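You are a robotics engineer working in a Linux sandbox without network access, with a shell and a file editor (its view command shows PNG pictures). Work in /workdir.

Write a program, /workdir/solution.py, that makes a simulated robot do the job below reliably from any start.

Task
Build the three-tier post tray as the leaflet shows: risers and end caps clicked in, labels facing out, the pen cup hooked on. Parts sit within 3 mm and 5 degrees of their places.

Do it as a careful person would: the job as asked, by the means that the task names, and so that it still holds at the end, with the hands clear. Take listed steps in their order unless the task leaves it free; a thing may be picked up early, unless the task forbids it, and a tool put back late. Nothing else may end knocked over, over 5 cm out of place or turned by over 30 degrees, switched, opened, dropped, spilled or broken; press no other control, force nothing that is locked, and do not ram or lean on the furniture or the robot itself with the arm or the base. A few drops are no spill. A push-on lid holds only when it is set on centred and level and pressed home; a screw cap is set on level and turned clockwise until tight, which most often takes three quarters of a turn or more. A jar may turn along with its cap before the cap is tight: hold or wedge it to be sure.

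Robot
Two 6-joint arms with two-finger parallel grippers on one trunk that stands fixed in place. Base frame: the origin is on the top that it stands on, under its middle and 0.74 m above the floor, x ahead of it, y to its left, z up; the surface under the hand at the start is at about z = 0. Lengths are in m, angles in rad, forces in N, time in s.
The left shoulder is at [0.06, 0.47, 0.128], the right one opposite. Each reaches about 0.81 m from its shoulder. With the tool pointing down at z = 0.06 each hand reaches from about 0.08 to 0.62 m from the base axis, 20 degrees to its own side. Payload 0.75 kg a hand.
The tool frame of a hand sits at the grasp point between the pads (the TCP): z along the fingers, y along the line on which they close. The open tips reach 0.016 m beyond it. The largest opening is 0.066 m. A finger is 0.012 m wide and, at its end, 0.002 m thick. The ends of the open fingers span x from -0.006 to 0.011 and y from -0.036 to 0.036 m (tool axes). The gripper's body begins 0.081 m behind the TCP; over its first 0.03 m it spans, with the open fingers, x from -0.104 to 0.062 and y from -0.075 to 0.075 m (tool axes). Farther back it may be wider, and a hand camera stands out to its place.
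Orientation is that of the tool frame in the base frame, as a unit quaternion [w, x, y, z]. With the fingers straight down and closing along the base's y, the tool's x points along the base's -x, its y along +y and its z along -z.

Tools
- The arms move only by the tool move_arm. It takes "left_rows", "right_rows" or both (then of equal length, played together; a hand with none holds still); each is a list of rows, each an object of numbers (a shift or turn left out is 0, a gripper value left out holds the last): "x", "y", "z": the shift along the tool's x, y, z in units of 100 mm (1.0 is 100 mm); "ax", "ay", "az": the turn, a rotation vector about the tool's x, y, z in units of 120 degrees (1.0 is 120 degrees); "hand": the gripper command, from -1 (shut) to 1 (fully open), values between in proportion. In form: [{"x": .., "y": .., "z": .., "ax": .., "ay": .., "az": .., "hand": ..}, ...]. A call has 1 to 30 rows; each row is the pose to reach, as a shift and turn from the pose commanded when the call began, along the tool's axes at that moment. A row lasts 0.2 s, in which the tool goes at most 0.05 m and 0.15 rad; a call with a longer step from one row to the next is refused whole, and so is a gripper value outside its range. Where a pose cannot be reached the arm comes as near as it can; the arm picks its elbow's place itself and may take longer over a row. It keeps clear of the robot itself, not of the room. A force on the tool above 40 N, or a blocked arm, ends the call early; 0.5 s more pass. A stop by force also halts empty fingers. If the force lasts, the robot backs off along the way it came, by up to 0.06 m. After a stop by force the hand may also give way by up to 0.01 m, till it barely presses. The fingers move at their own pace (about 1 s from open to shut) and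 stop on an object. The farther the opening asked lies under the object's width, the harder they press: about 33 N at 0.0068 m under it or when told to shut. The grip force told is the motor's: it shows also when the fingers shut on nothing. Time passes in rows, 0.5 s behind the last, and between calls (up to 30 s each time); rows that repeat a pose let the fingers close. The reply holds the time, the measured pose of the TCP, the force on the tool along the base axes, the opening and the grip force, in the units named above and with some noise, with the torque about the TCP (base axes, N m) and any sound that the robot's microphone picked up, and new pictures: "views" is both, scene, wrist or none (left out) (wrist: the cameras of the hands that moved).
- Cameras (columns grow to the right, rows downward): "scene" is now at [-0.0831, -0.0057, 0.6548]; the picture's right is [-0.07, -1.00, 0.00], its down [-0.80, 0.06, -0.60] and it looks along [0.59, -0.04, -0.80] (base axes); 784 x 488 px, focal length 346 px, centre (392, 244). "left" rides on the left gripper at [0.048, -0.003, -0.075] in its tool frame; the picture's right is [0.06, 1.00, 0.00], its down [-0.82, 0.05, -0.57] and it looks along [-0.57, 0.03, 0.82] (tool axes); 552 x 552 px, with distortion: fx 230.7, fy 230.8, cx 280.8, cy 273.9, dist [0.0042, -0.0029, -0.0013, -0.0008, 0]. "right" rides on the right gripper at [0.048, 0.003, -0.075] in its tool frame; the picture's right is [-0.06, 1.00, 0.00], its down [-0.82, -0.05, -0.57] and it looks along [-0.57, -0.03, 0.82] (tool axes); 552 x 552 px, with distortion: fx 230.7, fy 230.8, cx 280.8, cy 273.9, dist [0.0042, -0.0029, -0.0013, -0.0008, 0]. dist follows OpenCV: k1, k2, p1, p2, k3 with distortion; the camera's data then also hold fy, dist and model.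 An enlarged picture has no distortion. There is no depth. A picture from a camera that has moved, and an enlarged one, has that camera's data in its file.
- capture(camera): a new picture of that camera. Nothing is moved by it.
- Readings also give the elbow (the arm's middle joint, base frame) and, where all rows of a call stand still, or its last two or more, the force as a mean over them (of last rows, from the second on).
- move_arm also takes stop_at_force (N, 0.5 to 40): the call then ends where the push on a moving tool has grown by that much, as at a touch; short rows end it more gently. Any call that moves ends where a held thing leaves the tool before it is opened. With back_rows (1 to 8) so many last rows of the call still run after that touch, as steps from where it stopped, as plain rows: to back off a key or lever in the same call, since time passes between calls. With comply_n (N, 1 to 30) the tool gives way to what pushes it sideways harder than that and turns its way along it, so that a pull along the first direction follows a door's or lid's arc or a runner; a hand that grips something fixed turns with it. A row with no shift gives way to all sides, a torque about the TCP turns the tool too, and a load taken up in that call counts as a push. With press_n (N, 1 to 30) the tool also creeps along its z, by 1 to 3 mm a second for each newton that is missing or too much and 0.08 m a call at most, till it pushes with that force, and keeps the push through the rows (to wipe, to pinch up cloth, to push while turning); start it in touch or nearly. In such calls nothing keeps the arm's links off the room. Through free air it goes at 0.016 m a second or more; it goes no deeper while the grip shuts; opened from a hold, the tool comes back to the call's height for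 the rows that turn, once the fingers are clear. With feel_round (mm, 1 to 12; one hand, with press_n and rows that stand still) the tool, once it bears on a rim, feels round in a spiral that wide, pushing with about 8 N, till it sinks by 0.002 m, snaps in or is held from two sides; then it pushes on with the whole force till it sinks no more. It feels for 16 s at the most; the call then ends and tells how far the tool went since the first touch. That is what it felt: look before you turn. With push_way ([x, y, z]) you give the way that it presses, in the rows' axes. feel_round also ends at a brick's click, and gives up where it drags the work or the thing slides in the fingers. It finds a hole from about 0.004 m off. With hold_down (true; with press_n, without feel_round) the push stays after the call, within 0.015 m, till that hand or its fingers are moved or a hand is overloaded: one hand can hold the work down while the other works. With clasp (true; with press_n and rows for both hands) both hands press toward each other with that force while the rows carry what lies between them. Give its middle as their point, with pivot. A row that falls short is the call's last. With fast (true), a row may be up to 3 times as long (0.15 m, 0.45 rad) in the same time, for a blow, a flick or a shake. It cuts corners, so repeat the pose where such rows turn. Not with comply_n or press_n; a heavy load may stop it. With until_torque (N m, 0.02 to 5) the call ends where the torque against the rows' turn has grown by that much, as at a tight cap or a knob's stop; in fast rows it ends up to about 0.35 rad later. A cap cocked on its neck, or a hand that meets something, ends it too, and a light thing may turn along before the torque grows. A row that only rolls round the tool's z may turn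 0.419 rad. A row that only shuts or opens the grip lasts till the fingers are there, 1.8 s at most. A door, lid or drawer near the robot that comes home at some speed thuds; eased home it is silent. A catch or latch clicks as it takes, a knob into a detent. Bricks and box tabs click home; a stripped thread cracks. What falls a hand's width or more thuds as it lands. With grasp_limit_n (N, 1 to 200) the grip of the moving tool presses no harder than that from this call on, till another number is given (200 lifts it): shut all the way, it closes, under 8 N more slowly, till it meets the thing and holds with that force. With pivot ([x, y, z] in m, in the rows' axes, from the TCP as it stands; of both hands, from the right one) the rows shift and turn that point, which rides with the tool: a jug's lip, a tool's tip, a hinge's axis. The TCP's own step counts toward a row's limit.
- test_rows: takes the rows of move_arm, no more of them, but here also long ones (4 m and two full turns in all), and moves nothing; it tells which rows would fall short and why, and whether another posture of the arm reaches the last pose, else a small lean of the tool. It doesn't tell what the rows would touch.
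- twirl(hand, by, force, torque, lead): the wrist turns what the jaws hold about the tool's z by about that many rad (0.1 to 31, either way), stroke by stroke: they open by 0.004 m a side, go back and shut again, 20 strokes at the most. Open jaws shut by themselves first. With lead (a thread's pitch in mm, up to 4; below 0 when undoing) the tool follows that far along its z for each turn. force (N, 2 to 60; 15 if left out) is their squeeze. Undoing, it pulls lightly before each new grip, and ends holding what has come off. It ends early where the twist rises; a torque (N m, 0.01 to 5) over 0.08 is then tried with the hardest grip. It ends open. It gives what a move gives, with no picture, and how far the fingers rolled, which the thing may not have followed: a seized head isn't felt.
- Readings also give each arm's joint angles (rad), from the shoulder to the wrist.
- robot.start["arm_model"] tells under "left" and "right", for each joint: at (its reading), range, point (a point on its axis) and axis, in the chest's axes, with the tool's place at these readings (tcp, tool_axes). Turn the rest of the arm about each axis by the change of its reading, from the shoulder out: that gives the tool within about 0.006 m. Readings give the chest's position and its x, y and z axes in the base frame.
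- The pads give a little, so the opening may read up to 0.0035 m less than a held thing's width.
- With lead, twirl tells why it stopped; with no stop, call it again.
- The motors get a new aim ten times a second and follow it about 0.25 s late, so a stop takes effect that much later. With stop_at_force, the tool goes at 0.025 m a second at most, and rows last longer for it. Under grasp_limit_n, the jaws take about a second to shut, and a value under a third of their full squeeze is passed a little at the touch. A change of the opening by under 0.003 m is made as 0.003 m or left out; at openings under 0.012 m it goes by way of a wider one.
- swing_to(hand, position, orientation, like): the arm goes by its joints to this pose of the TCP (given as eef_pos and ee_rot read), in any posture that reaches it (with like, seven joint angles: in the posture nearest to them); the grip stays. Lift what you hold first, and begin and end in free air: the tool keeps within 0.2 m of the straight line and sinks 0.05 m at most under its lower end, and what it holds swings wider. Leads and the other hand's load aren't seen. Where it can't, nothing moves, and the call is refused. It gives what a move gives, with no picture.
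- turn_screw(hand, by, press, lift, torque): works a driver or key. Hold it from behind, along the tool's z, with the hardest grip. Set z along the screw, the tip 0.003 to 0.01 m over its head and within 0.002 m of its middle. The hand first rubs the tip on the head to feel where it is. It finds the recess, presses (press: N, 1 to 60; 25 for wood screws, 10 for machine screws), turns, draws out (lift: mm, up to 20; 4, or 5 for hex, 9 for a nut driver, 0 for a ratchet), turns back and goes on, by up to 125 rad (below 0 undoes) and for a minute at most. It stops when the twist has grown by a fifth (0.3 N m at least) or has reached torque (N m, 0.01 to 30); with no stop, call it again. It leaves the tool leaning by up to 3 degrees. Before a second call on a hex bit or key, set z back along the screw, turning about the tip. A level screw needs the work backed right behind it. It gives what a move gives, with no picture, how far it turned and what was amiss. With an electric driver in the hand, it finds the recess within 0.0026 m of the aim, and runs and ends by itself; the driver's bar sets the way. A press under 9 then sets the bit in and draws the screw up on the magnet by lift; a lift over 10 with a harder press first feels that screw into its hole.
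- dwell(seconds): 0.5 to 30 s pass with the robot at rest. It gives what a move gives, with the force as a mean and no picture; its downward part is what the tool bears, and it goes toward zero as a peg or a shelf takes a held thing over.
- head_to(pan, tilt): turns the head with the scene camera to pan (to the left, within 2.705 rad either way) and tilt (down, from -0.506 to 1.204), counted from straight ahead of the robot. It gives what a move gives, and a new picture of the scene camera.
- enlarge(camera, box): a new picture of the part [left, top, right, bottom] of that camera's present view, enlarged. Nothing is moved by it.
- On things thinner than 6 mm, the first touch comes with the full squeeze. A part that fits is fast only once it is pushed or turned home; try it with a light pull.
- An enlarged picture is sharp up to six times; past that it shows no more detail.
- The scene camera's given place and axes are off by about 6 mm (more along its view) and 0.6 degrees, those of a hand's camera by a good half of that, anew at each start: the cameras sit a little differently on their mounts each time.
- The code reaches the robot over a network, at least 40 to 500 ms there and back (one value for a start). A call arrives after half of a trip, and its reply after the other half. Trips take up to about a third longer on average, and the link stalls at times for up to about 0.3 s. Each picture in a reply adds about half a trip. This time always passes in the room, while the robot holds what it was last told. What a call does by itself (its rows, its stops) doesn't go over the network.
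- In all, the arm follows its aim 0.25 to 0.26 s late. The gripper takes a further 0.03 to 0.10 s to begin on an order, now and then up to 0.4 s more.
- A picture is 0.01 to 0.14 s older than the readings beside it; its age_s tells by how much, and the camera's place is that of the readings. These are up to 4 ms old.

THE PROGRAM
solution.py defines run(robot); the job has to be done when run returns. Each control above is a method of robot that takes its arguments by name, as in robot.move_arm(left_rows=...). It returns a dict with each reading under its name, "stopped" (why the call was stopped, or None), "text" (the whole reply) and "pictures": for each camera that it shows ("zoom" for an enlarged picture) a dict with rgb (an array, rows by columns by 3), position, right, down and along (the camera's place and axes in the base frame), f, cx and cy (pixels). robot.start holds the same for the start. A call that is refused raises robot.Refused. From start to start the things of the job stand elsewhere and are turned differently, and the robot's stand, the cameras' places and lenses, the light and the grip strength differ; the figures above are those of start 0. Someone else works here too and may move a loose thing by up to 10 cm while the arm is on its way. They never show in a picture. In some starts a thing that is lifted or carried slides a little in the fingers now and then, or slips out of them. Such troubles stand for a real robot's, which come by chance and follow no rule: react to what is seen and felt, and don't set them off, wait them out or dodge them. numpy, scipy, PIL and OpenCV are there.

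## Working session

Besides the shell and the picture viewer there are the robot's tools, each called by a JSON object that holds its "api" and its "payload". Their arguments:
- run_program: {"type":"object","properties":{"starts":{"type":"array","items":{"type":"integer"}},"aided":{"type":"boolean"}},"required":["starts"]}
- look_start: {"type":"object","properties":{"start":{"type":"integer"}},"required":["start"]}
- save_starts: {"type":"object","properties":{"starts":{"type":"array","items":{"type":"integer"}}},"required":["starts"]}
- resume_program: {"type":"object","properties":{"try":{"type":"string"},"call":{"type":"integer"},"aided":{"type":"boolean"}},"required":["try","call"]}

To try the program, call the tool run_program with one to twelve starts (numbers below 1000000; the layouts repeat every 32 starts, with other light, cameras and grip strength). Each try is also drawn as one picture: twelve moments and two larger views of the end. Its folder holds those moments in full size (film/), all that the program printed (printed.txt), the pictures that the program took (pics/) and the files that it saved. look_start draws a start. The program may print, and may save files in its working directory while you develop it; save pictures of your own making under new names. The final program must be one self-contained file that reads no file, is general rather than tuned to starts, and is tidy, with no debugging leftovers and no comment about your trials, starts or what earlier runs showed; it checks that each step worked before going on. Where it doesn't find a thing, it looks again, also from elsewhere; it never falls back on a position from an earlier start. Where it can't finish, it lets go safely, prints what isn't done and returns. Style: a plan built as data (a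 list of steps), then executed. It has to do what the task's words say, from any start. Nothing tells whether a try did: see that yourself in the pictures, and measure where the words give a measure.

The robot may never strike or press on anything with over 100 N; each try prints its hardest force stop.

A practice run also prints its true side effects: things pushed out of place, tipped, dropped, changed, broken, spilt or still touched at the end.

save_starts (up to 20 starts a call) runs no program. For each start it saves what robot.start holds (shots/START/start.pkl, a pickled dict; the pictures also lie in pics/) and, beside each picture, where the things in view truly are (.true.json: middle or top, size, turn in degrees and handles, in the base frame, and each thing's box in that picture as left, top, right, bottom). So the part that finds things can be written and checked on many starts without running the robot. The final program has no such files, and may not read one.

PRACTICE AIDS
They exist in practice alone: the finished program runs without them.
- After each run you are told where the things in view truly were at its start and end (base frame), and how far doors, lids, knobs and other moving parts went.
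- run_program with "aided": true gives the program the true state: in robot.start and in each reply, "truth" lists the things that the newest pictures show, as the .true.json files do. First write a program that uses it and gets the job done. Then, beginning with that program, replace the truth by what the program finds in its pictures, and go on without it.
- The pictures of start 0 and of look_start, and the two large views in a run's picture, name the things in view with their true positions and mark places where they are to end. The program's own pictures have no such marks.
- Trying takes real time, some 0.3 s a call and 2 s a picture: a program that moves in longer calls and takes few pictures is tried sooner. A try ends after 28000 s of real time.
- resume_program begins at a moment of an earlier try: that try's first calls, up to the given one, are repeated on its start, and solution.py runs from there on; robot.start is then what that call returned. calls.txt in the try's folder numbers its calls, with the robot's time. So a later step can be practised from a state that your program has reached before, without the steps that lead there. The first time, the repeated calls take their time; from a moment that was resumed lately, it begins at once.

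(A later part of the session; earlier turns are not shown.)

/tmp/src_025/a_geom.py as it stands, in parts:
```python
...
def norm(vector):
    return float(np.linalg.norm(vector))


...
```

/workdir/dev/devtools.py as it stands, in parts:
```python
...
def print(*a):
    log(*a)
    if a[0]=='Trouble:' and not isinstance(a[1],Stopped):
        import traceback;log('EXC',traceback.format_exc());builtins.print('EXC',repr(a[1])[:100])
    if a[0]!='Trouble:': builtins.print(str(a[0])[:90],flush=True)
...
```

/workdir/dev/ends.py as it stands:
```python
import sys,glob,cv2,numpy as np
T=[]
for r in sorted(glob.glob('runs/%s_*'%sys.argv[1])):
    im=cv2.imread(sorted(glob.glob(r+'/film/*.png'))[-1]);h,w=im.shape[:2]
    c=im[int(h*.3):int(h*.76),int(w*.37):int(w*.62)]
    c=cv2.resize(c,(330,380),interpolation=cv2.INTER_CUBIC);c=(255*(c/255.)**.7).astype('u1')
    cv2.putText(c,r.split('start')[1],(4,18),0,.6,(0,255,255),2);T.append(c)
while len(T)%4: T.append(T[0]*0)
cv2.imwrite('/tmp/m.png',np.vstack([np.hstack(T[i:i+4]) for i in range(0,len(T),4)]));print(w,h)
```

{"api": "run_program", "payload": {"starts": [160,161,162,164,166,170,171,173,177,180]}}

```text
start 160: the program ran to its end; ended at 1252 s after 864 calls; force stops 0; side effects: none; picture: runs/026_start160/film.png
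truly, at the start (base frame, m): black bottom tray middle [0.293, 0.023, 0.018], turned 178.0 degrees; blue middle tray middle [0.41, 0.291, 0.016], turned -82.0 degrees; orange top tray middle [0.442, -0.351, 0.016], turned -94.0 degrees; green label middle [0.172, -0.171, 0.014], turned -176.0 degrees; yellow label middle [0.333, -0.111, 0.014], turned -146.0 degrees; red label middle [0.168, -0.274, 0.014], turned -170.0 degrees; white divider middle [0.258, -0.35, 0.027], turned 0.0 degrees; white divider middle [0.289, -0.35, 0.027], turned 0.0 degrees; grey pen cup middle [0.48, -0.159, 0.035], turned 25.0 degrees; silver riser middle [0.283, 0.373, 0.044], turned -90.0 degrees; silver riser middle [0.283, 0.328, 0.044], turned -90.0 degrees; silver riser middle [0.283, 0.283, 0.044], turned -90.0 degrees; silver riser middle [0.283, 0.238, 0.044], turned -90.0 degrees; silver riser middle [0.283, 0.193, 0.044], turned -90.0 degrees; silver riser middle [0.283, 0.148, 0.044], turned -90.0 degrees; silver riser middle [0.235, 0.373, 0.044], turned -90.0 degrees
truly, at the end (base frame, m): black bottom tray middle [0.255, 0.025, 0.018], turned -4.0 degrees; blue middle tray middle [0.256, 0.025, 0.106], turned -4.0 degrees; orange top tray middle [0.256, 0.026, 0.193], turned -4.0 degrees; green label middle [0.25, -0.053, 0.025], turned -4.0 degrees; red label middle [0.25, -0.052, 0.199], turned -4.0 degrees; white divider middle [0.293, 0.023, 0.203], turned -4.0 degrees; white divider middle [0.219, 0.029, 0.203], turned -4.0 degrees; grey pen cup middle [0.387, 0.017, 0.176], turned -4.0 degrees; silver riser middle [0.373, -0.045, 0.15], turned -34.0 degrees; silver riser middle [0.129, -0.028, 0.063], turned 101.0 degrees; silver riser middle [0.138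, 0.095, 0.063], turned 71.0 degrees; silver riser middle [0.373, -0.046, 0.063], turned 178.0 degrees; silver riser middle [0.138, 0.095, 0.15], turned -82.0 degrees; silver riser middle [0.13, -0.029, 0.15], turned -49.0 degrees; black end cap middle [0.139, 0.096, 0.211], turned -34.0 degrees; black end cap middle [0.382, 0.079, 0.211], turned -4.0 degrees
Trouble: no room for the hand where the black tray is to lie
The post tray is built.

start 161: the program ran to its end; ended at 1007 s after 815 calls; force stops 0; side effects: none; picture: runs/026_start161/film.png
truly, at the start (base frame, m): black bottom tray middle [0.309, 0.105, 0.018], turned -90.0 degrees; blue middle tray middle [0.416, 0.435, 0.016], turned -90.0 degrees; orange top tray middle [0.515, -0.288, 0.016], turned 103.0 degrees; green label middle [0.152, -0.278, 0.014], turned -117.0 degrees; yellow label middle [0.509, -0.087, 0.014], turned 165.0 degrees; red label middle [0.184, -0.043, 0.014], turned 110.0 degrees; white divider middle [0.258, -0.2, 0.027], turned 0.0 degrees; white divider middle [0.289, -0.2, 0.027], turned 0.0 degrees; grey pen cup middle [0.437, 0.124, 0.035], turned -85.0 degrees; silver riser middle [0.283, 0.523, 0.044], turned -90.0 degrees; silver riser middle [0.283, 0.478, 0.044], turned -90.0 degrees; silver riser middle [0.283, 0.433, 0.044], turned -90.0 degrees; silver riser middle [0.283, 0.388, 0.044], turned -90.0 degrees; silver riser middle [0.283, 0.343, 0.044], turned -90.0 degrees; silver riser middle [0.283, 0.298, 0.044], turned -90.0 degrees; silver riser middle [0.235, 0.523, 0.044], turned -90.0 degrees
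truly, at the end (base frame, m): black bottom tray middle [0.268, 0.065, 0.018], turned -19.0 degrees; blue middle tray middle [0.269, 0.066, 0.106], turned -19.0 degrees; orange top tray middle [0.268, 0.067, 0.193], turned -19.0 degrees; green label middle [0.242, -0.009, 0.025], turned -19.0 degrees; yellow label middle [0.242, -0.007, 0.112], turned -19.0 degrees; red label middle [0.244, -0.008, 0.199], turned -19.0 degrees; white divider middle [0.303, 0.055, 0.203], turned -19.0 degrees; white divider middle [0.233, 0.078, 0.203], turned 161.0 degrees; grey pen cup middle [0.392, 0.023, 0.176], turned -19.0 degrees; silver riser middle [0.364, -0.032, 0.15], turned 102.0 degrees; silver riser middle [0.133, 0.047, 0.063], turned 25.0 degrees; silver riser middle [0.173, 0.164, 0.063], turned 39.0 degrees; silver riser middle [0.363, -0.033, 0.063], turned 160.0 degrees; silver riser middle [0.174, 0.165, 0.15], turned -108.0 degrees; silver riser middle [0.133, 0.047, 0.15], turned -109.0 degrees; black end cap middle [0.133, 0.048, 0.211], turned -64.0 degrees
Trouble: the divider 1 does not go in
The post tray is built.

start 162: the program ran to its end; ended at 1174 s after 749 calls; force stops 0; side effects: none; picture: runs/026_start162/film.png
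truly, at the start (base frame, m): black bottom tray middle [0.281, -0.029, 0.018], turned -35.0 degrees; blue middle tray middle [0.41, 0.274, 0.016], turned -88.0 degrees; orange top tray middle [0.567, -0.375, 0.016], turned 166.0 degrees; green label middle [0.136, -0.314, 0.014], turned 8.0 degrees; yellow label middle [0.334, -0.229, 0.014], turned -108.0 degrees; red label middle [0.381, -0.217, 0.014], turned -118.0 degrees; white divider middle [0.258, -0.35, 0.027], turned 0.0 degrees; white divider middle [0.289, -0.35, 0.027], turned 0.0 degrees; grey pen cup middle [0.484, -0.148, 0.035], turned -4.0 degrees; silver riser middle [0.283, 0.373, 0.044], turned -90.0 degrees; silver riser middle [0.283, 0.328, 0.044], turned -90.0 degrees; silver riser middle [0.283, 0.283, 0.044], turned -90.0 degrees; silver riser middle [0.283, 0.238, 0.044], turned -90.0 degrees; silver riser middle [0.283, 0.193, 0.044], turned -90.0 degrees; silver riser middle [0.283, 0.148, 0.044], turned -90.0 degrees; silver riser middle [0.235, 0.373, 0.044], turned -90.0 degrees
truly, at the end (base frame, m): black bottom tray middle [0.261, 0.009, 0.018], turned -14.0 degrees; blue middle tray middle [0.261, 0.009, 0.106], turned -14.0 degrees; orange top tray middle [0.26, 0.01, 0.193], turned -14.0 degrees; green label middle [0.241, -0.068, 0.025], turned -14.0 degrees; yellow label middle [0.241, -0.066, 0.112], turned -14.0 degrees; red label middle [0.241, -0.066, 0.199], turned -14.0 degrees; white divider middle [0.296, 0.0, 0.203], turned -14.0 degrees; white divider middle [0.224, 0.019, 0.203], turned -14.0 degrees; grey pen cup middle [0.387, -0.023, 0.176], turned -14.0 degrees; silver riser middle [0.128, -0.021, 0.15], turned 105.0 degrees; silver riser middle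 [0.128, -0.022, 0.063], turned 75.0 degrees; silver riser middle [0.158, 0.098, 0.063], turned -134.0 degrees; silver riser middle [0.365, -0.081, 0.063], turned -179.0 degrees; silver riser middle [0.158, 0.099, 0.15], turned 165.0 degrees; black end cap middle [0.394, 0.04, 0.211], turned -180.0 degrees; black end cap middle [0.363, -0.081, 0.211], turned -163.0 degrees
The post tray is built.

start 164: the program ran to its end; ended at 1130 s after 767 calls; force stops 0; side effects: none; picture: runs/026_start164/film.png
truly, at the start (base frame, m): black bottom tray middle [0.309, 0.106, 0.018], turned -4.0 degrees; blue middle tray middle [0.416, 0.369, 0.016], turned -92.0 degrees; orange top tray middle [0.504, -0.324, 0.016], turned -78.0 degrees; green label middle [0.334, -0.117, 0.014], turned -153.0 degrees; yellow label middle [0.16, -0.115, 0.014], turned 82.0 degrees; red label middle [0.195, -0.334, 0.014], turned 69.0 degrees; white divider middle [0.258, -0.25, 0.027], turned 0.0 degrees; white divider middle [0.289, -0.25, 0.027], turned 0.0 degrees; grey pen cup middle [0.557, -0.042, 0.035], turned 84.0 degrees; silver riser middle [0.283, 0.473, 0.044], turned -90.0 degrees; silver riser middle [0.283, 0.428, 0.044], turned -90.0 degrees; silver riser middle [0.283, 0.383, 0.044], turned -90.0 degrees; silver riser middle [0.283, 0.338, 0.044], turned -90.0 degrees; silver riser middle [0.283, 0.293, 0.044], turned -90.0 degrees; silver riser middle [0.283, 0.248, 0.044], turned -90.0 degrees; silver riser middle [0.235, 0.473, 0.044], turned -90.0 degrees
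truly, at the end (base frame, m): black bottom tray middle [0.267, 0.051, 0.018], turned -25.0 degrees; blue middle tray middle [0.267, 0.052, 0.106], turned -25.0 degrees; orange top tray middle [0.267, 0.052, 0.193], turned -24.0 degrees; green label middle [0.234, -0.02, 0.025], turned -24.0 degrees; yellow label middle [0.234, -0.019, 0.112], turned -25.0 degrees; red label middle [0.235, -0.019, 0.199], turned -25.0 degrees; white divider middle [0.3, 0.037, 0.203], turned -25.0 degrees; white divider middle [0.233, 0.067, 0.203], turned 155.0 degrees; grey pen cup middle [0.386, -0.001, 0.176], turned -24.0 degrees; silver riser middle [0.182, 0.159, 0.15], turned 66.0 degrees; silver riser middle [0.352, -0.055, 0.15], turned 111.0 degrees; silver riser middle [0.13, 0.046, 0.063], turned 48.0 degrees; silver riser middle [0.182, 0.159, 0.063], turned -130.0 degrees; silver riser middle [0.352, -0.056, 0.063], turned 155.0 degrees; silver riser middle [0.13, 0.047, 0.15], turned 65.0 degrees; black end cap middle [0.181, 0.159, 0.211], turned 141.0 degrees
The post tray is built.

start 166: the program ran to its end; ended at 958 s after 781 calls; force stops 0; side effects: none; picture: runs/026_start166/film.png
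truly, at the start (base frame, m): black bottom tray middle [0.29, 0.057, 0.018], turned 71.0 degrees; blue middle tray middle [0.424, 0.382, 0.016], turned -87.0 degrees; orange top tray middle [0.51, -0.297, 0.016], turned 176.0 degrees; green label middle [0.149, -0.161, 0.014], turned -83.0 degrees; yellow label middle [0.184, -0.397, 0.014], turned 160.0 degrees; red label middle [0.387, -0.137, 0.014], turned 57.0 degrees; white divider middle [0.258, -0.25, 0.027], turned 0.0 degrees; white divider middle [0.289, -0.25, 0.027], turned 0.0 degrees; grey pen cup middle [0.464, -0.141, 0.035], turned -24.0 degrees; silver riser middle [0.283, 0.473, 0.044], turned -90.0 degrees; silver riser middle [0.283, 0.428, 0.044], turned -90.0 degrees; silver riser middle [0.283, 0.383, 0.044], turned -90.0 degrees; silver riser middle [0.283, 0.338, 0.044], turned -90.0 degrees; silver riser middle [0.283, 0.293, 0.044], turned -90.0 degrees; silver riser middle [0.283, 0.248, 0.044], turned -90.0 degrees; silver riser middle [0.235, 0.473, 0.044], turned -90.0 degrees
truly, at the end (base frame, m): black bottom tray middle [0.267, 0.044, 0.018], turned -26.0 degrees; blue middle tray middle [0.266, 0.045, 0.106], turned -26.0 degrees; orange top tray middle [0.266, 0.046, 0.193], turned -26.0 degrees; green label middle [0.232, -0.027, 0.025], turned -25.0 degrees; yellow label middle [0.234, -0.026, 0.112], turned -26.0 degrees; red label middle [0.233, -0.025, 0.199], turned -26.0 degrees; white divider middle [0.299, 0.03, 0.203], turned -26.0 degrees; white divider middle [0.233, 0.061, 0.203], turned 154.0 degrees; grey pen cup middle [0.384, -0.011, 0.176], turned -26.0 degrees; silver riser middle [0.349, -0.064, 0.15], turned -57.0 degrees; silver riser middle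 [0.13, 0.041, 0.063], turned -131.0 degrees; silver riser middle [0.183, 0.152, 0.063], turned -116.0 degrees; silver riser middle [0.35, -0.065, 0.063], turned 154.0 degrees; silver riser middle [0.183, 0.153, 0.15], turned -99.0 degrees; silver riser middle [0.129, 0.041, 0.15], turned -103.0 degrees; black end cap middle [0.129, 0.042, 0.211], turned -71.0 degrees
The post tray is built.

start 170: the program ran to its end; ended at 1450 s after 970 calls; force stops 0; side effects: none; picture: runs/026_start170/film.png
truly, at the start (base frame, m): black bottom tray middle [0.308, 0.015, 0.018], turned -93.0 degrees; blue middle tray middle [0.412, 0.304, 0.016], turned -92.0 degrees; orange top tray middle [0.532, -0.302, 0.016], turned -99.0 degrees; green label middle [0.183, -0.295, 0.014], turned 11.0 degrees; yellow label middle [0.167, -0.091, 0.014], turned 174.0 degrees; red label middle [0.468, -0.064, 0.014], turned -30.0 degrees; white divider middle [0.258, -0.25, 0.027], turned 0.0 degrees; white divider middle [0.289, -0.25, 0.027], turned 0.0 degrees; grey pen cup middle [0.466, 0.109, 0.035], turned 6.0 degrees; silver riser middle [0.283, 0.473, 0.044], turned -90.0 degrees; silver riser middle [0.283, 0.428, 0.044], turned -90.0 degrees; silver riser middle [0.283, 0.383, 0.044], turned -90.0 degrees; silver riser middle [0.283, 0.338, 0.044], turned -90.0 degrees; silver riser middle [0.283, 0.293, 0.044], turned -90.0 degrees; silver riser middle [0.283, 0.248, 0.044], turned -90.0 degrees; silver riser middle [0.235, 0.473, 0.044], turned -90.0 degrees
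truly, at the end (base frame, m): black bottom tray middle [0.258, 0.043, 0.018], turned -25.0 degrees; blue middle tray middle [0.257, 0.043, 0.106], turned -25.0 degrees; orange top tray middle [0.257, 0.043, 0.193], turned -25.0 degrees; green label middle [0.225, -0.028, 0.025], turned -25.0 degrees; yellow label middle [0.224, -0.028, 0.112], turned -25.0 degrees; red label middle [0.226, -0.028, 0.199], turned -25.0 degrees; white divider middle [0.29, 0.027, 0.203], turned -25.0 degrees; white divider middle [0.223, 0.059, 0.203], turned -25.0 degrees; grey pen cup middle [0.375, -0.012, 0.176], turned -25.0 degrees; silver riser middle [0.173, 0.151, 0.15], turned 88.0 degrees; silver riser middle [0.342, -0.065, 0.15], turned 100.0 degrees; silver riser middle [0.121, 0.039, 0.063], turned 49.0 degrees; silver riser middle [0.174, 0.151, 0.063], turned 63.0 degrees; silver riser middle [0.395, 0.047, 0.063], turned 170.0 degrees; silver riser middle [0.342, -0.065, 0.063], turned 155.0 degrees; silver riser middle [0.121, 0.039, 0.15], turned 68.0 degrees
Trouble: the left arm stopped: stopped in row 2 (left hand): the held thing left the tool; the commanded pose is now the measured one
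The post tray is built.

start 171: the program ran to its end; ended at 1039 s after 830 calls; force stops 0; side effects: none; picture: runs/026_start171/film.png
truly, at the start (base frame, m): black bottom tray middle [0.296, -0.046, 0.018], turned -89.0 degrees; blue middle tray middle [0.422, 0.247, 0.016], turned -89.0 degrees; orange top tray middle [0.527, -0.367, 0.016], turned 131.0 degrees; green label middle [0.139, -0.24, 0.014], turned -62.0 degrees; yellow label middle [0.194, -0.346, 0.014], turned 111.0 degrees; red label middle [0.165, -0.112, 0.014], turned 42.0 degrees; white divider middle [0.258, -0.35, 0.027], turned 0.0 degrees; white divider middle [0.289, -0.35, 0.027], turned 0.0 degrees; grey pen cup middle [0.446, -0.123, 0.035], turned -164.0 degrees; silver riser middle [0.283, 0.373, 0.044], turned -90.0 degrees; silver riser middle [0.283, 0.328, 0.044], turned -90.0 degrees; silver riser middle [0.283, 0.283, 0.044], turned -90.0 degrees; silver riser middle [0.283, 0.238, 0.044], turned -90.0 degrees; silver riser middle [0.283, 0.193, 0.044], turned -90.0 degrees; silver riser middle [0.283, 0.148, 0.044], turned -90.0 degrees; silver riser middle [0.235, 0.373, 0.044], turned -90.0 degrees
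truly, at the end (base frame, m): black bottom tray middle [0.264, 0.013, 0.018], turned -15.0 degrees; blue middle tray middle [0.264, 0.014, 0.106], turned -15.0 degrees; orange top tray middle [0.264, 0.013, 0.193], turned -14.0 degrees; green label middle [0.244, -0.062, 0.025], turned -14.0 degrees; yellow label middle [0.243, -0.062, 0.112], turned -15.0 degrees; red label middle [0.244, -0.062, 0.199], turned -15.0 degrees; white divider middle [0.299, 0.004, 0.203], turned 166.0 degrees; white divider middle [0.228, 0.023, 0.203], turned -14.0 degrees; grey pen cup middle [0.391, -0.019, 0.176], turned -14.0 degrees; silver riser middle [0.13, -0.015, 0.15], turned 105.0 degrees; silver riser middle [0.13, -0.016, 0.063], turned 91.0 degrees; silver riser middle [0.162, 0.104, 0.063], turned 75.0 degrees; silver riser middle [0.366, -0.078, 0.063], turned -179.0 degrees; silver riser middle [0.161, 0.105, 0.15], turned 135.0 degrees; black end cap middle [0.397, 0.043, 0.211], turned -179.0 degrees; black end cap middle [0.161, 0.104, 0.211], turned 150.0 degrees
The post tray is built.

start 173: the program ran to its end; ended at 1016 s after 800 calls; force stops 0; side effects: none; picture: runs/026_start173/film.png
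truly, at the start (base frame, m): black bottom tray middle [0.235, 0.091, 0.018], turned 86.0 degrees; blue middle tray middle [0.362, 0.397, 0.016], turned -90.0 degrees; orange top tray middle [0.44, -0.268, 0.016], turned 77.0 degrees; green label middle [0.181, -0.381, 0.014], turned 34.0 degrees; yellow label middle [0.089, -0.297, 0.014], turned 155.0 degrees; red label middle [0.081, -0.188, 0.014], turned 75.0 degrees; white divider middle [0.208, -0.2, 0.027], turned 0.0 degrees; white divider middle [0.239, -0.2, 0.027], turned 0.0 degrees; grey pen cup middle [0.478, -0.054, 0.035], turned 112.0 degrees; silver riser middle [0.233, 0.523, 0.044], turned -90.0 degrees; silver riser middle [0.233, 0.478, 0.044], turned -90.0 degrees; silver riser middle [0.233, 0.433, 0.044], turned -90.0 degrees; silver riser middle [0.233, 0.388, 0.044], turned -90.0 degrees; silver riser middle [0.233, 0.343, 0.044], turned -90.0 degrees; silver riser middle [0.233, 0.298, 0.044], turned -90.0 degrees; silver riser middle [0.185, 0.523, 0.044], turned -90.0 degrees
truly, at the end (base frame, m): black bottom tray middle [0.266, 0.052, 0.018], turned -24.0 degrees; blue middle tray middle [0.266, 0.053, 0.106], turned -24.0 degrees; orange top tray middle [0.266, 0.054, 0.193], turned -24.0 degrees; green label middle [0.233, -0.019, 0.025], turned -24.0 degrees; yellow label middle [0.232, -0.018, 0.112], turned -24.0 degrees; red label middle [0.233, -0.017, 0.199], turned -24.0 degrees; white divider middle [0.299, 0.038, 0.203], turned -25.0 degrees; white divider middle [0.232, 0.069, 0.203], turned -24.0 degrees; grey pen cup middle [0.385, 0.0, 0.176], turned -24.0 degrees; silver riser middle [0.351, -0.054, 0.15], turned 115.0 degrees; silver riser middle [0.129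, 0.046, 0.063], turned 41.0 degrees; silver riser middle [0.18, 0.159, 0.063], turned 45.0 degrees; silver riser middle [0.351, -0.055, 0.063], turned 155.0 degrees; silver riser middle [0.18, 0.16, 0.15], turned -174.0 degrees; silver riser middle [0.129, 0.047, 0.15], turned -159.0 degrees; black end cap middle [0.129, 0.048, 0.211], turned -56.0 degrees
The post tray is built.

start 177: the program ran to its end; ended at 1109 s after 886 calls; force stops 0; side effects: none; picture: runs/026_start177/film.png
truly, at the start (base frame, m): black bottom tray middle [0.289, -0.042, 0.018], turned -95.0 degrees; blue middle tray middle [0.405, 0.297, 0.016], turned -87.0 degrees; orange top tray middle [0.569, -0.395, 0.016], turned -172.0 degrees; green label middle [0.175, -0.224, 0.014], turned -57.0 degrees; yellow label middle [0.152, -0.042, 0.014], turned -176.0 degrees; red label middle [0.45, -0.166, 0.014], turned -47.0 degrees; white divider middle [0.258, -0.35, 0.027], turned 0.0 degrees; white divider middle [0.289, -0.35, 0.027], turned 0.0 degrees; grey pen cup middle [0.479, -0.082, 0.035], turned -56.0 degrees; silver riser middle [0.283, 0.373, 0.044], turned -90.0 degrees; silver riser middle [0.283, 0.328, 0.044], turned -90.0 degrees; silver riser middle [0.283, 0.283, 0.044], turned -90.0 degrees; silver riser middle [0.283, 0.238, 0.044], turned -90.0 degrees; silver riser middle [0.283, 0.193, 0.044], turned -90.0 degrees; silver riser middle [0.283, 0.148, 0.044], turned -90.0 degrees; silver riser middle [0.235, 0.373, 0.044], turned -90.0 degrees
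truly, at the end (base frame, m): black bottom tray middle [0.265, 0.016, 0.018], turned -14.0 degrees; blue middle tray middle [0.265, 0.017, 0.106], turned -14.0 degrees; orange top tray middle [0.265, 0.017, 0.193], turned -14.0 degrees; green label middle [0.247, -0.06, 0.025], turned -14.0 degrees; yellow label middle [0.246, -0.059, 0.112], turned -14.0 degrees; red label middle [0.247, -0.059, 0.199], turned -14.0 degrees; white divider middle [0.3, 0.008, 0.203], turned 166.0 degrees; white divider middle [0.228, 0.026, 0.203], turned 166.0 degrees; grey pen cup middle [0.392, -0.015, 0.176], turned -14.0 degrees; silver riser middle [0.161, 0.106, 0.15], turned -15.0 degrees; silver riser middle [0.131, -0.014, 0.063], turned 90.0 degrees; silver riser middle [0.162, 0.107, 0.063], turned -134.0 degrees; silver riser middle [0.131, -0.014, 0.15], turned 122.0 degrees; black end cap middle [0.398, 0.048, 0.211], turned -180.0 degrees; black end cap middle [0.368, -0.073, 0.211], turned 15.0 degrees; black end cap middle [0.161, 0.107, 0.211], turned -15.0 degrees
The post tray is built.

start 180: the program ran to its end; ended at 1017 s after 755 calls; force stops 0; side effects: none; picture: runs/026_start180/film.png
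truly, at the start (base frame, m): black bottom tray middle [0.29, 0.061, 0.018], turned -77.0 degrees; blue middle tray middle [0.406, 0.383, 0.016], turned -86.0 degrees; orange top tray middle [0.52, -0.257, 0.016], turned -142.0 degrees; green label middle [0.19, -0.355, 0.014], turned 118.0 degrees; yellow label middle [0.218, -0.43, 0.014], turned -179.0 degrees; red label middle [0.27, -0.409, 0.014], turned 94.0 degrees; white divider middle [0.258, -0.25, 0.027], turned 0.0 degrees; white divider middle [0.289, -0.25, 0.027], turned 0.0 degrees; grey pen cup middle [0.508, -0.011, 0.035], turned -7.0 degrees; silver riser middle [0.283, 0.473, 0.044], turned -90.0 degrees; silver riser middle [0.283, 0.428, 0.044], turned -90.0 degrees; silver riser middle [0.283, 0.383, 0.044], turned -90.0 degrees; silver riser middle [0.283, 0.338, 0.044], turned -90.0 degrees; silver riser middle [0.283, 0.293, 0.044], turned -90.0 degrees; silver riser middle [0.283, 0.248, 0.044], turned -90.0 degrees; silver riser middle [0.235, 0.473, 0.044], turned -90.0 degrees
truly, at the end (base frame, m): black bottom tray middle [0.269, 0.042, 0.018], turned -25.0 degrees; blue middle tray middle [0.268, 0.042, 0.106], turned -25.0 degrees; orange top tray middle [0.268, 0.042, 0.193], turned -25.0 degrees; green label middle [0.235, -0.029, 0.025], turned -25.0 degrees; yellow label middle [0.235, -0.028, 0.112], turned -25.0 degrees; red label middle [0.235, -0.03, 0.199], turned -25.0 degrees; white divider middle [0.301, 0.026, 0.203], turned 155.0 degrees; white divider middle [0.234, 0.056, 0.203], turned 155.0 degrees; grey pen cup middle [0.387, -0.013, 0.176], turned -25.0 degrees; silver riser middle [0.132, 0.037, 0.063], turned -131.0 degrees; silver riser middle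 [0.184, 0.149, 0.063], turned -115.0 degrees; silver riser middle [0.184, 0.15, 0.15], turned -98.0 degrees; silver riser middle [0.132, 0.037, 0.15], turned -102.0 degrees; black end cap middle [0.131, 0.036, 0.211], turned -70.0 degrees; black end cap middle [0.353, -0.066, 0.211], turned -24.0 degrees; black end cap middle [0.405, 0.047, 0.211], turned 5.0 degrees
The post tray is built.
```

```bash
cd /workdir; python3 dev/ends.py 026; python3 - <<'E'
import numpy as np
n=np.nan
D={160:[255,25,256,25,256,26,-4,250,-53,n,n,250,-52,293,23,219,29,387,17],
161:[268,65,269,66,268,67,-19,242,-9,242,-7,244,-8,303,55,233,78,392,23],
162:[261,9,261,9,260,10,-14,241,-68,241,-66,241,-66,296,0,224,19,387,-23],
164:[267,51,267,52,267,52,-24.5,234,-20,234,-19,235,-19,300,37,233,67,386,-1],
166:[267,44,266,45,266,46,-26,232,-27,234,-26,233,-25,299,30,233,61,384,-11],
170:[258,43,257,43,257,43,-25,225,-28,224,-28,226,-28,290,27,223,59,375,-12],
171:[264,13,264,14,264,13,-14.5,244,-62,243,-62,244,-62,299,4,228,23,391,-19],
173:[266,52,266,53,266,54,-24,233,-19,232,-18,233,-17,299,38,232,69,385,0],
177:[265,16,265,17,265,17,-14,247,-60,246,-59,247,-59,300,8,228,26,392,-15],
180:[269,42,268,42,268,42,-25,235,-29,235,-28,235,-30,301,26,234,56,387,-13]}
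for s,d in D.items():
    T=np.reshape(d[:6],(3,2));a=np.radians(d[6]);R=np.array([[np.cos(a),-np.sin(a)],[np.sin(a),np.cos(a)]]);P=np.reshape(d[7:],(6,2))
    want=[(0,-78.5)]*3+[(37,0),(-37,0),(131.3,0)]
    print(s,[round(float(np.linalg.norm((p-T[min(k,2)])@R-w)),1) for k,(p,w) in enumerate(zip(P,want))])
E
```

```text
640 400
160 [0.6, nan, 0.6, 0.4, 0.4, 0.2]
161 [0.5, 1.9, 1.7, 0.0, 1.0, 1.3]
162 [1.3, 1.5, 0.2, 1.1, 0.1, 1.3]
164 [0.6, 0.6, 0.7, 0.8, 0.5, 1.5]
166 [0.7, 2.5, 1.5, 0.3, 1.2, 0.6]
170 [0.2, 0.2, 2.2, 0.6, 0.6, 1.1]
171 [1.1, 1.3, 1.1, 0.9, 0.8, 0.9]
173 [1.3, 2.2, 1.3, 1.2, 0.2, 1.1]
177 [1.0, 0.2, 1.0, 0.9, 1.1, 0.5]
180 [0.8, 1.2, 0.9, 0.6, 1.7, 0.5]
```

View /tmp/m.png

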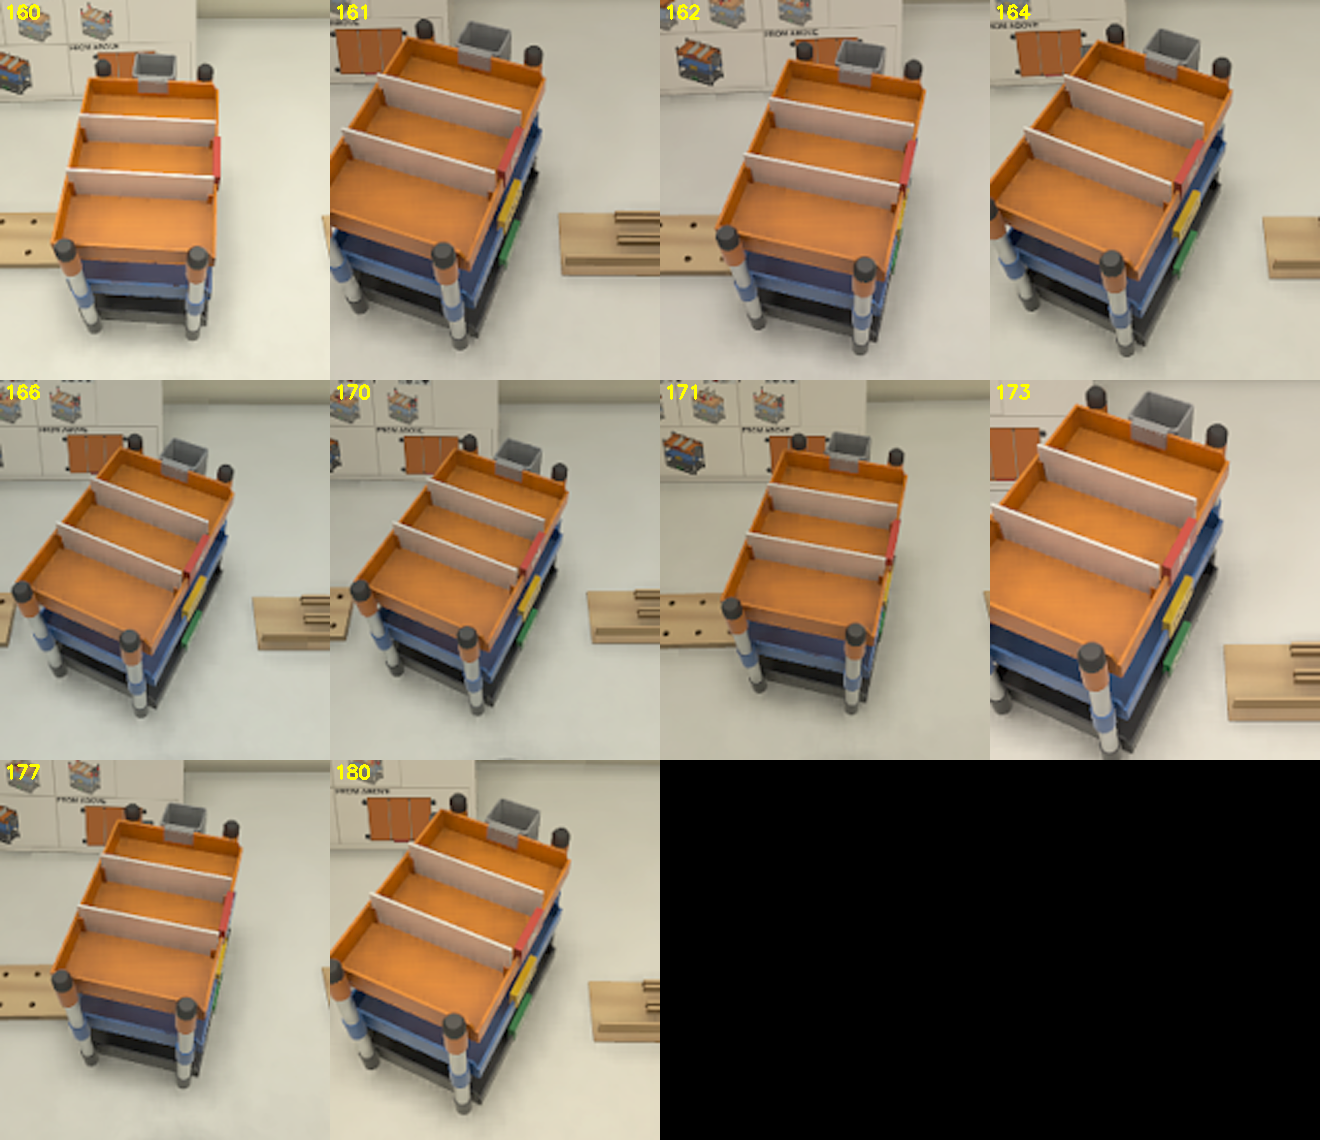

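```bash
cd /workdir; python3 - <<'E'
import glob,cv2,numpy as np,os
out=[]
for f in sorted(glob.glob('runs/026_start160/pics/*.png'),key=lambda f:int(os.path.basename(f).split('_')[0])):
    n=int(os.path.basename(f).split('_')[0])
    if n<450: continue
    h=cv2.cvtColor(cv2.imread(f),cv2.COLOR_BGR2HSV);k=int(((h[...,0]>20)&(h[...,0]<30)&(h[...,1]>165)&(h[...,2]>70)).sum())
    if k>400: out.append('%s:%d'%(os.path.basename(f)[:-4],k))
print(' '.join(out))
E
```

```text
464_zoom:1031 496_zoom:1043 498_right:1731 502_right:1941 504_right:2211 507_right:1161 509_right:1219 513_right:1219 514_zoom:7093 515_zoom:2510 520_right:1104 525_right:1562 529_zoom:1097 531_right:1720 532_zoom:13120 582_zoom:426 609_right:701 610_zoom:5522 646_right:702 647_zoom:5468 651_right:977 654_right:1083 656_right:1200 683_right:779 686_right:857 688_right:961 691_right:767 867_zoom:573 871_zoom:570 880_zoom:565 889_right:1674
```

```bash
cd /workdir; python3 - <<'E'
import glob,cv2,numpy as np
def t(im,n,b=(0,0,1,1)):
    h,w=im.shape[:2];c=cv2.resize(im[int(h*b[1]):int(h*b[3]),int(w*b[0]):int(w*b[2])],(420,420),interpolation=cv2.INTER_CUBIC)
    c=(255*(c/255.)**.7).astype('u1');cv2.putText(c,n,(4,18),0,.6,(0,255,255),2);return c
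T=[t(cv2.imread('runs/026_start160/pics/%s.png'%n),'160 '+n) for n in('531_right','532_zoom','889_right')]
T+=[t(cv2.imread(sorted(glob.glob('runs/%s/film/*.png'%r))[-1]),r,(.3,.24,.66,.82)) for r in('026_start161','026_start173','025_start137')]
cv2.imwrite('/tmp/m.png',np.vstack([np.hstack(T[:3]),np.hstack(T[3:])]))
E
tail -32 runs/026_start160/calls.txt | tr '\n' ';'
```

```text
833 1209.8 s move_arm;834 1211.5 s move_arm;835 1212.9 s move_arm;836 1214.2 s move_arm;837 1214.5 s capture;838 1214.8 s enlarge;839 1217.3 s move_arm;840 1218.9 s move_arm;841 1220.6 s move_arm;842 1222.2 s move_arm;843 1222.4 s capture;844 1227.3 s move_arm;845 1227.6 s capture;846 1232.5 s move_arm;847 1232.8 s capture;848 1234.5 s move_arm;849 1235.6 s move_arm;850 1236.8 s move_arm;851 1238.1 s move_arm;852 1239.3 s move_arm;853 1240.4 s move_arm;854 1241.6 s move_arm;855 1243.1 s move_arm;856 1247.6 s move_arm;857 1247.8 s capture;858 1248.4 s enlarge;859 1249.1 s enlarge;860 1249.7 s enlarge;861 1250.3 s enlarge;862 1250.9 s enlarge;863 1251.5 s enlarge;864 1252.2 s enlarge;
```

View /tmp/m.png

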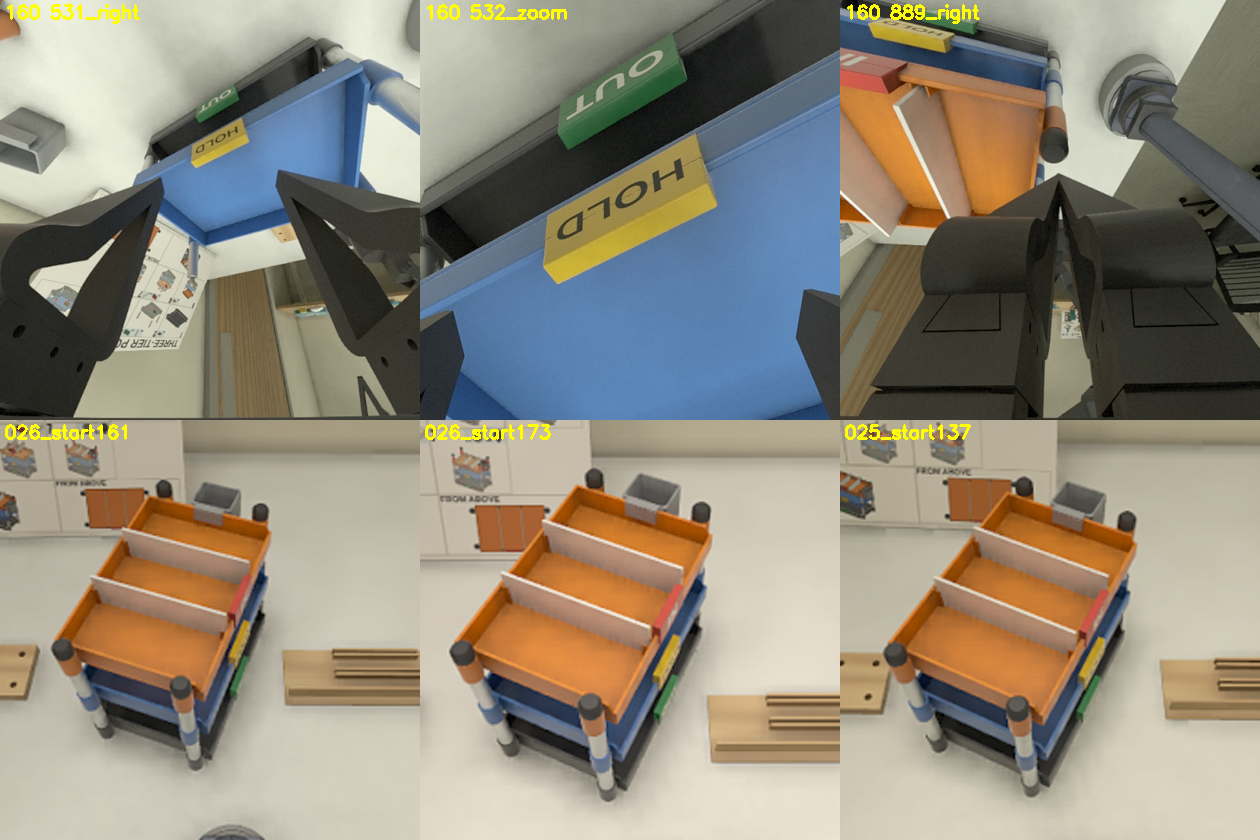

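```bash
cd /workdir; cmp solution.py runs/026_start160/solution.py && printf 'def run(robot):\n    robot.capture(camera="right")\n' > solution.py; cat solution.py
```

```text
def run(robot):
    robot.capture(camera="right")
```

{"api": "resume_program", "payload": {"try": "026_start160", "call": 847}}

```text
start 160: the program ran to its end; ended at 1233 s after 1 calls; force stops 0; side effects: none; picture: runs/027_start160/film.png
truly, at the start (base frame, m): black bottom tray middle [0.293, 0.023, 0.018], turned 178.0 degrees; blue middle tray middle [0.41, 0.291, 0.016], turned -82.0 degrees; orange top tray middle [0.442, -0.351, 0.016], turned -94.0 degrees; green label middle [0.172, -0.171, 0.014], turned -176.0 degrees; yellow label middle [0.333, -0.111, 0.014], turned -146.0 degrees; red label middle [0.168, -0.274, 0.014], turned -170.0 degrees; white divider middle [0.258, -0.35, 0.027], turned 0.0 degrees; white divider middle [0.289, -0.35, 0.027], turned 0.0 degrees; grey pen cup middle [0.48, -0.159, 0.035], turned 25.0 degrees; silver riser middle [0.283, 0.373, 0.044], turned -90.0 degrees; silver riser middle [0.283, 0.328, 0.044], turned -90.0 degrees; silver riser middle [0.283, 0.283, 0.044], turned -90.0 degrees; silver riser middle [0.283, 0.238, 0.044], turned -90.0 degrees; silver riser middle [0.283, 0.193, 0.044], turned -90.0 degrees; silver riser middle [0.283, 0.148, 0.044], turned -90.0 degrees; silver riser middle [0.235, 0.373, 0.044], turned -90.0 degrees
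truly, at the end (base frame, m): black bottom tray middle [0.255, 0.025, 0.018], turned -4.0 degrees; blue middle tray middle [0.256, 0.025, 0.106], turned -4.0 degrees; orange top tray middle [0.256, 0.026, 0.193], turned -4.0 degrees; green label middle [0.25, -0.053, 0.025], turned -4.0 degrees; yellow label middle [0.25, -0.053, 0.112], turned -4.0 degrees; red label middle [0.25, -0.052, 0.199], turned -4.0 degrees; white divider middle [0.293, 0.023, 0.203], turned -4.0 degrees; white divider middle [0.219, 0.029, 0.203], turned -4.0 degrees; grey pen cup middle [0.387, 0.017, 0.176], turned -4.0 degrees; silver riser middle [0.373, -0.045, 0.15], turned -34.0 degrees; silver riser middle [0.382, 0.079, 0.15], turned -20.0 degrees; silver riser middle [0.129, -0.028, 0.063], turned 101.0 degrees; silver riser middle [0.138, 0.095, 0.063], turned 71.0 degrees; silver riser middle [0.381, 0.078, 0.063], turned -87.0 degrees; silver riser middle [0.373, -0.046, 0.063], turned 178.0 degrees; silver riser middle [0.138, 0.095, 0.15], turned -82.0 degrees
```

```bash
cd /workdir; cp runs/026_start180/solution.py solution.py; cmp solution.py /tmp/solution_025.py && echo "restored: identical to the tested file"; python3 dev/lint.py; grep -nE "open\(|pickle|truth|log\(|imwrite|\.save\(|time\.|trial|start [0-9]" solution.py | head; grep -n "print(" solution.py; grep -n "^ *#" solution.py | cut -c1-130; grep -c "left the tool" runs/025_*/printed.txt runs/026_*/printed.txt | grep -v ":0"
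```

```text
restored: identical to the tested file
undefined []
2544 lines; long: 0 120
559:        for scale in np.geomspace(max(coarsest, 1), 1, 2 + round(math.log(max(coarsest, 1), 2))):
1575:                merit = cover + share * (1 + 0.15 * math.log(max(due, 1) / 50)) - 0.12 * unusual
1752:def footprint(thing, where=None):
1758:    return Floor([footprint(thing) for thing in things] + cell.fixtures[0].shape.hulls)
1878:            close = cell.enlarge(view, footprint(part), 3)
1961:        views.append(cell.enlarge(arm.view, footprint(part), 3))
2158:        sunk = min(footprint(part, where @ hold() @ part.local)[:, 2].min(), 0)
2171:    if footprint(part)[:, 2].min() > 0.001:
2196:            if arm.touching or footprint(part)[:, 2].min() < 0:
2277:        fixed, small = floor_without(self.cell, [tray, *loose]), [Floor([footprint(part)]) for part in loose]
2287:        self.reserved = [footprint(tray, self.site)]
2366:        if part.moves or Floor(self.reserved).room(footprint(part)) > 0.1:
2378:        near = [part for part in self.loose() if Floor(self.reserved).room(footprint(part)) < 0.025]
2522:                print("Trouble:", trouble)
2543:    print("Not done: " + "; ".join(undone) if undone else "The post tray is built.")
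24:# ---------------------------------------------------------------- poses
110:# ---------------------------------------------------------------- shapes
265:# ---------------------------------------------------------------- fitting shapes to pictures
594:# ---------------------------------------------------------------- the parts of the kit
796:# ---------------------------------------------------------------- arms
1159:# ---------------------------------------------------------------- both arms, the cameras and the room
1358:# ---------------------------------------------------------------- finding things
1624:# ---------------------------------------------------------------- choosing grasps
1843:# ---------------------------------------------------------------- taking, fitting and pressing parts
2201:# ---------------------------------------------------------------- the plan
2232:# ---------------------------------------------------------------- carrying the plan out
runs/025_start131/printed.txt:1
runs/025_start142/printed.txt:1
runs/025_start152/printed.txt:1
runs/026_start170/printed.txt:1
```

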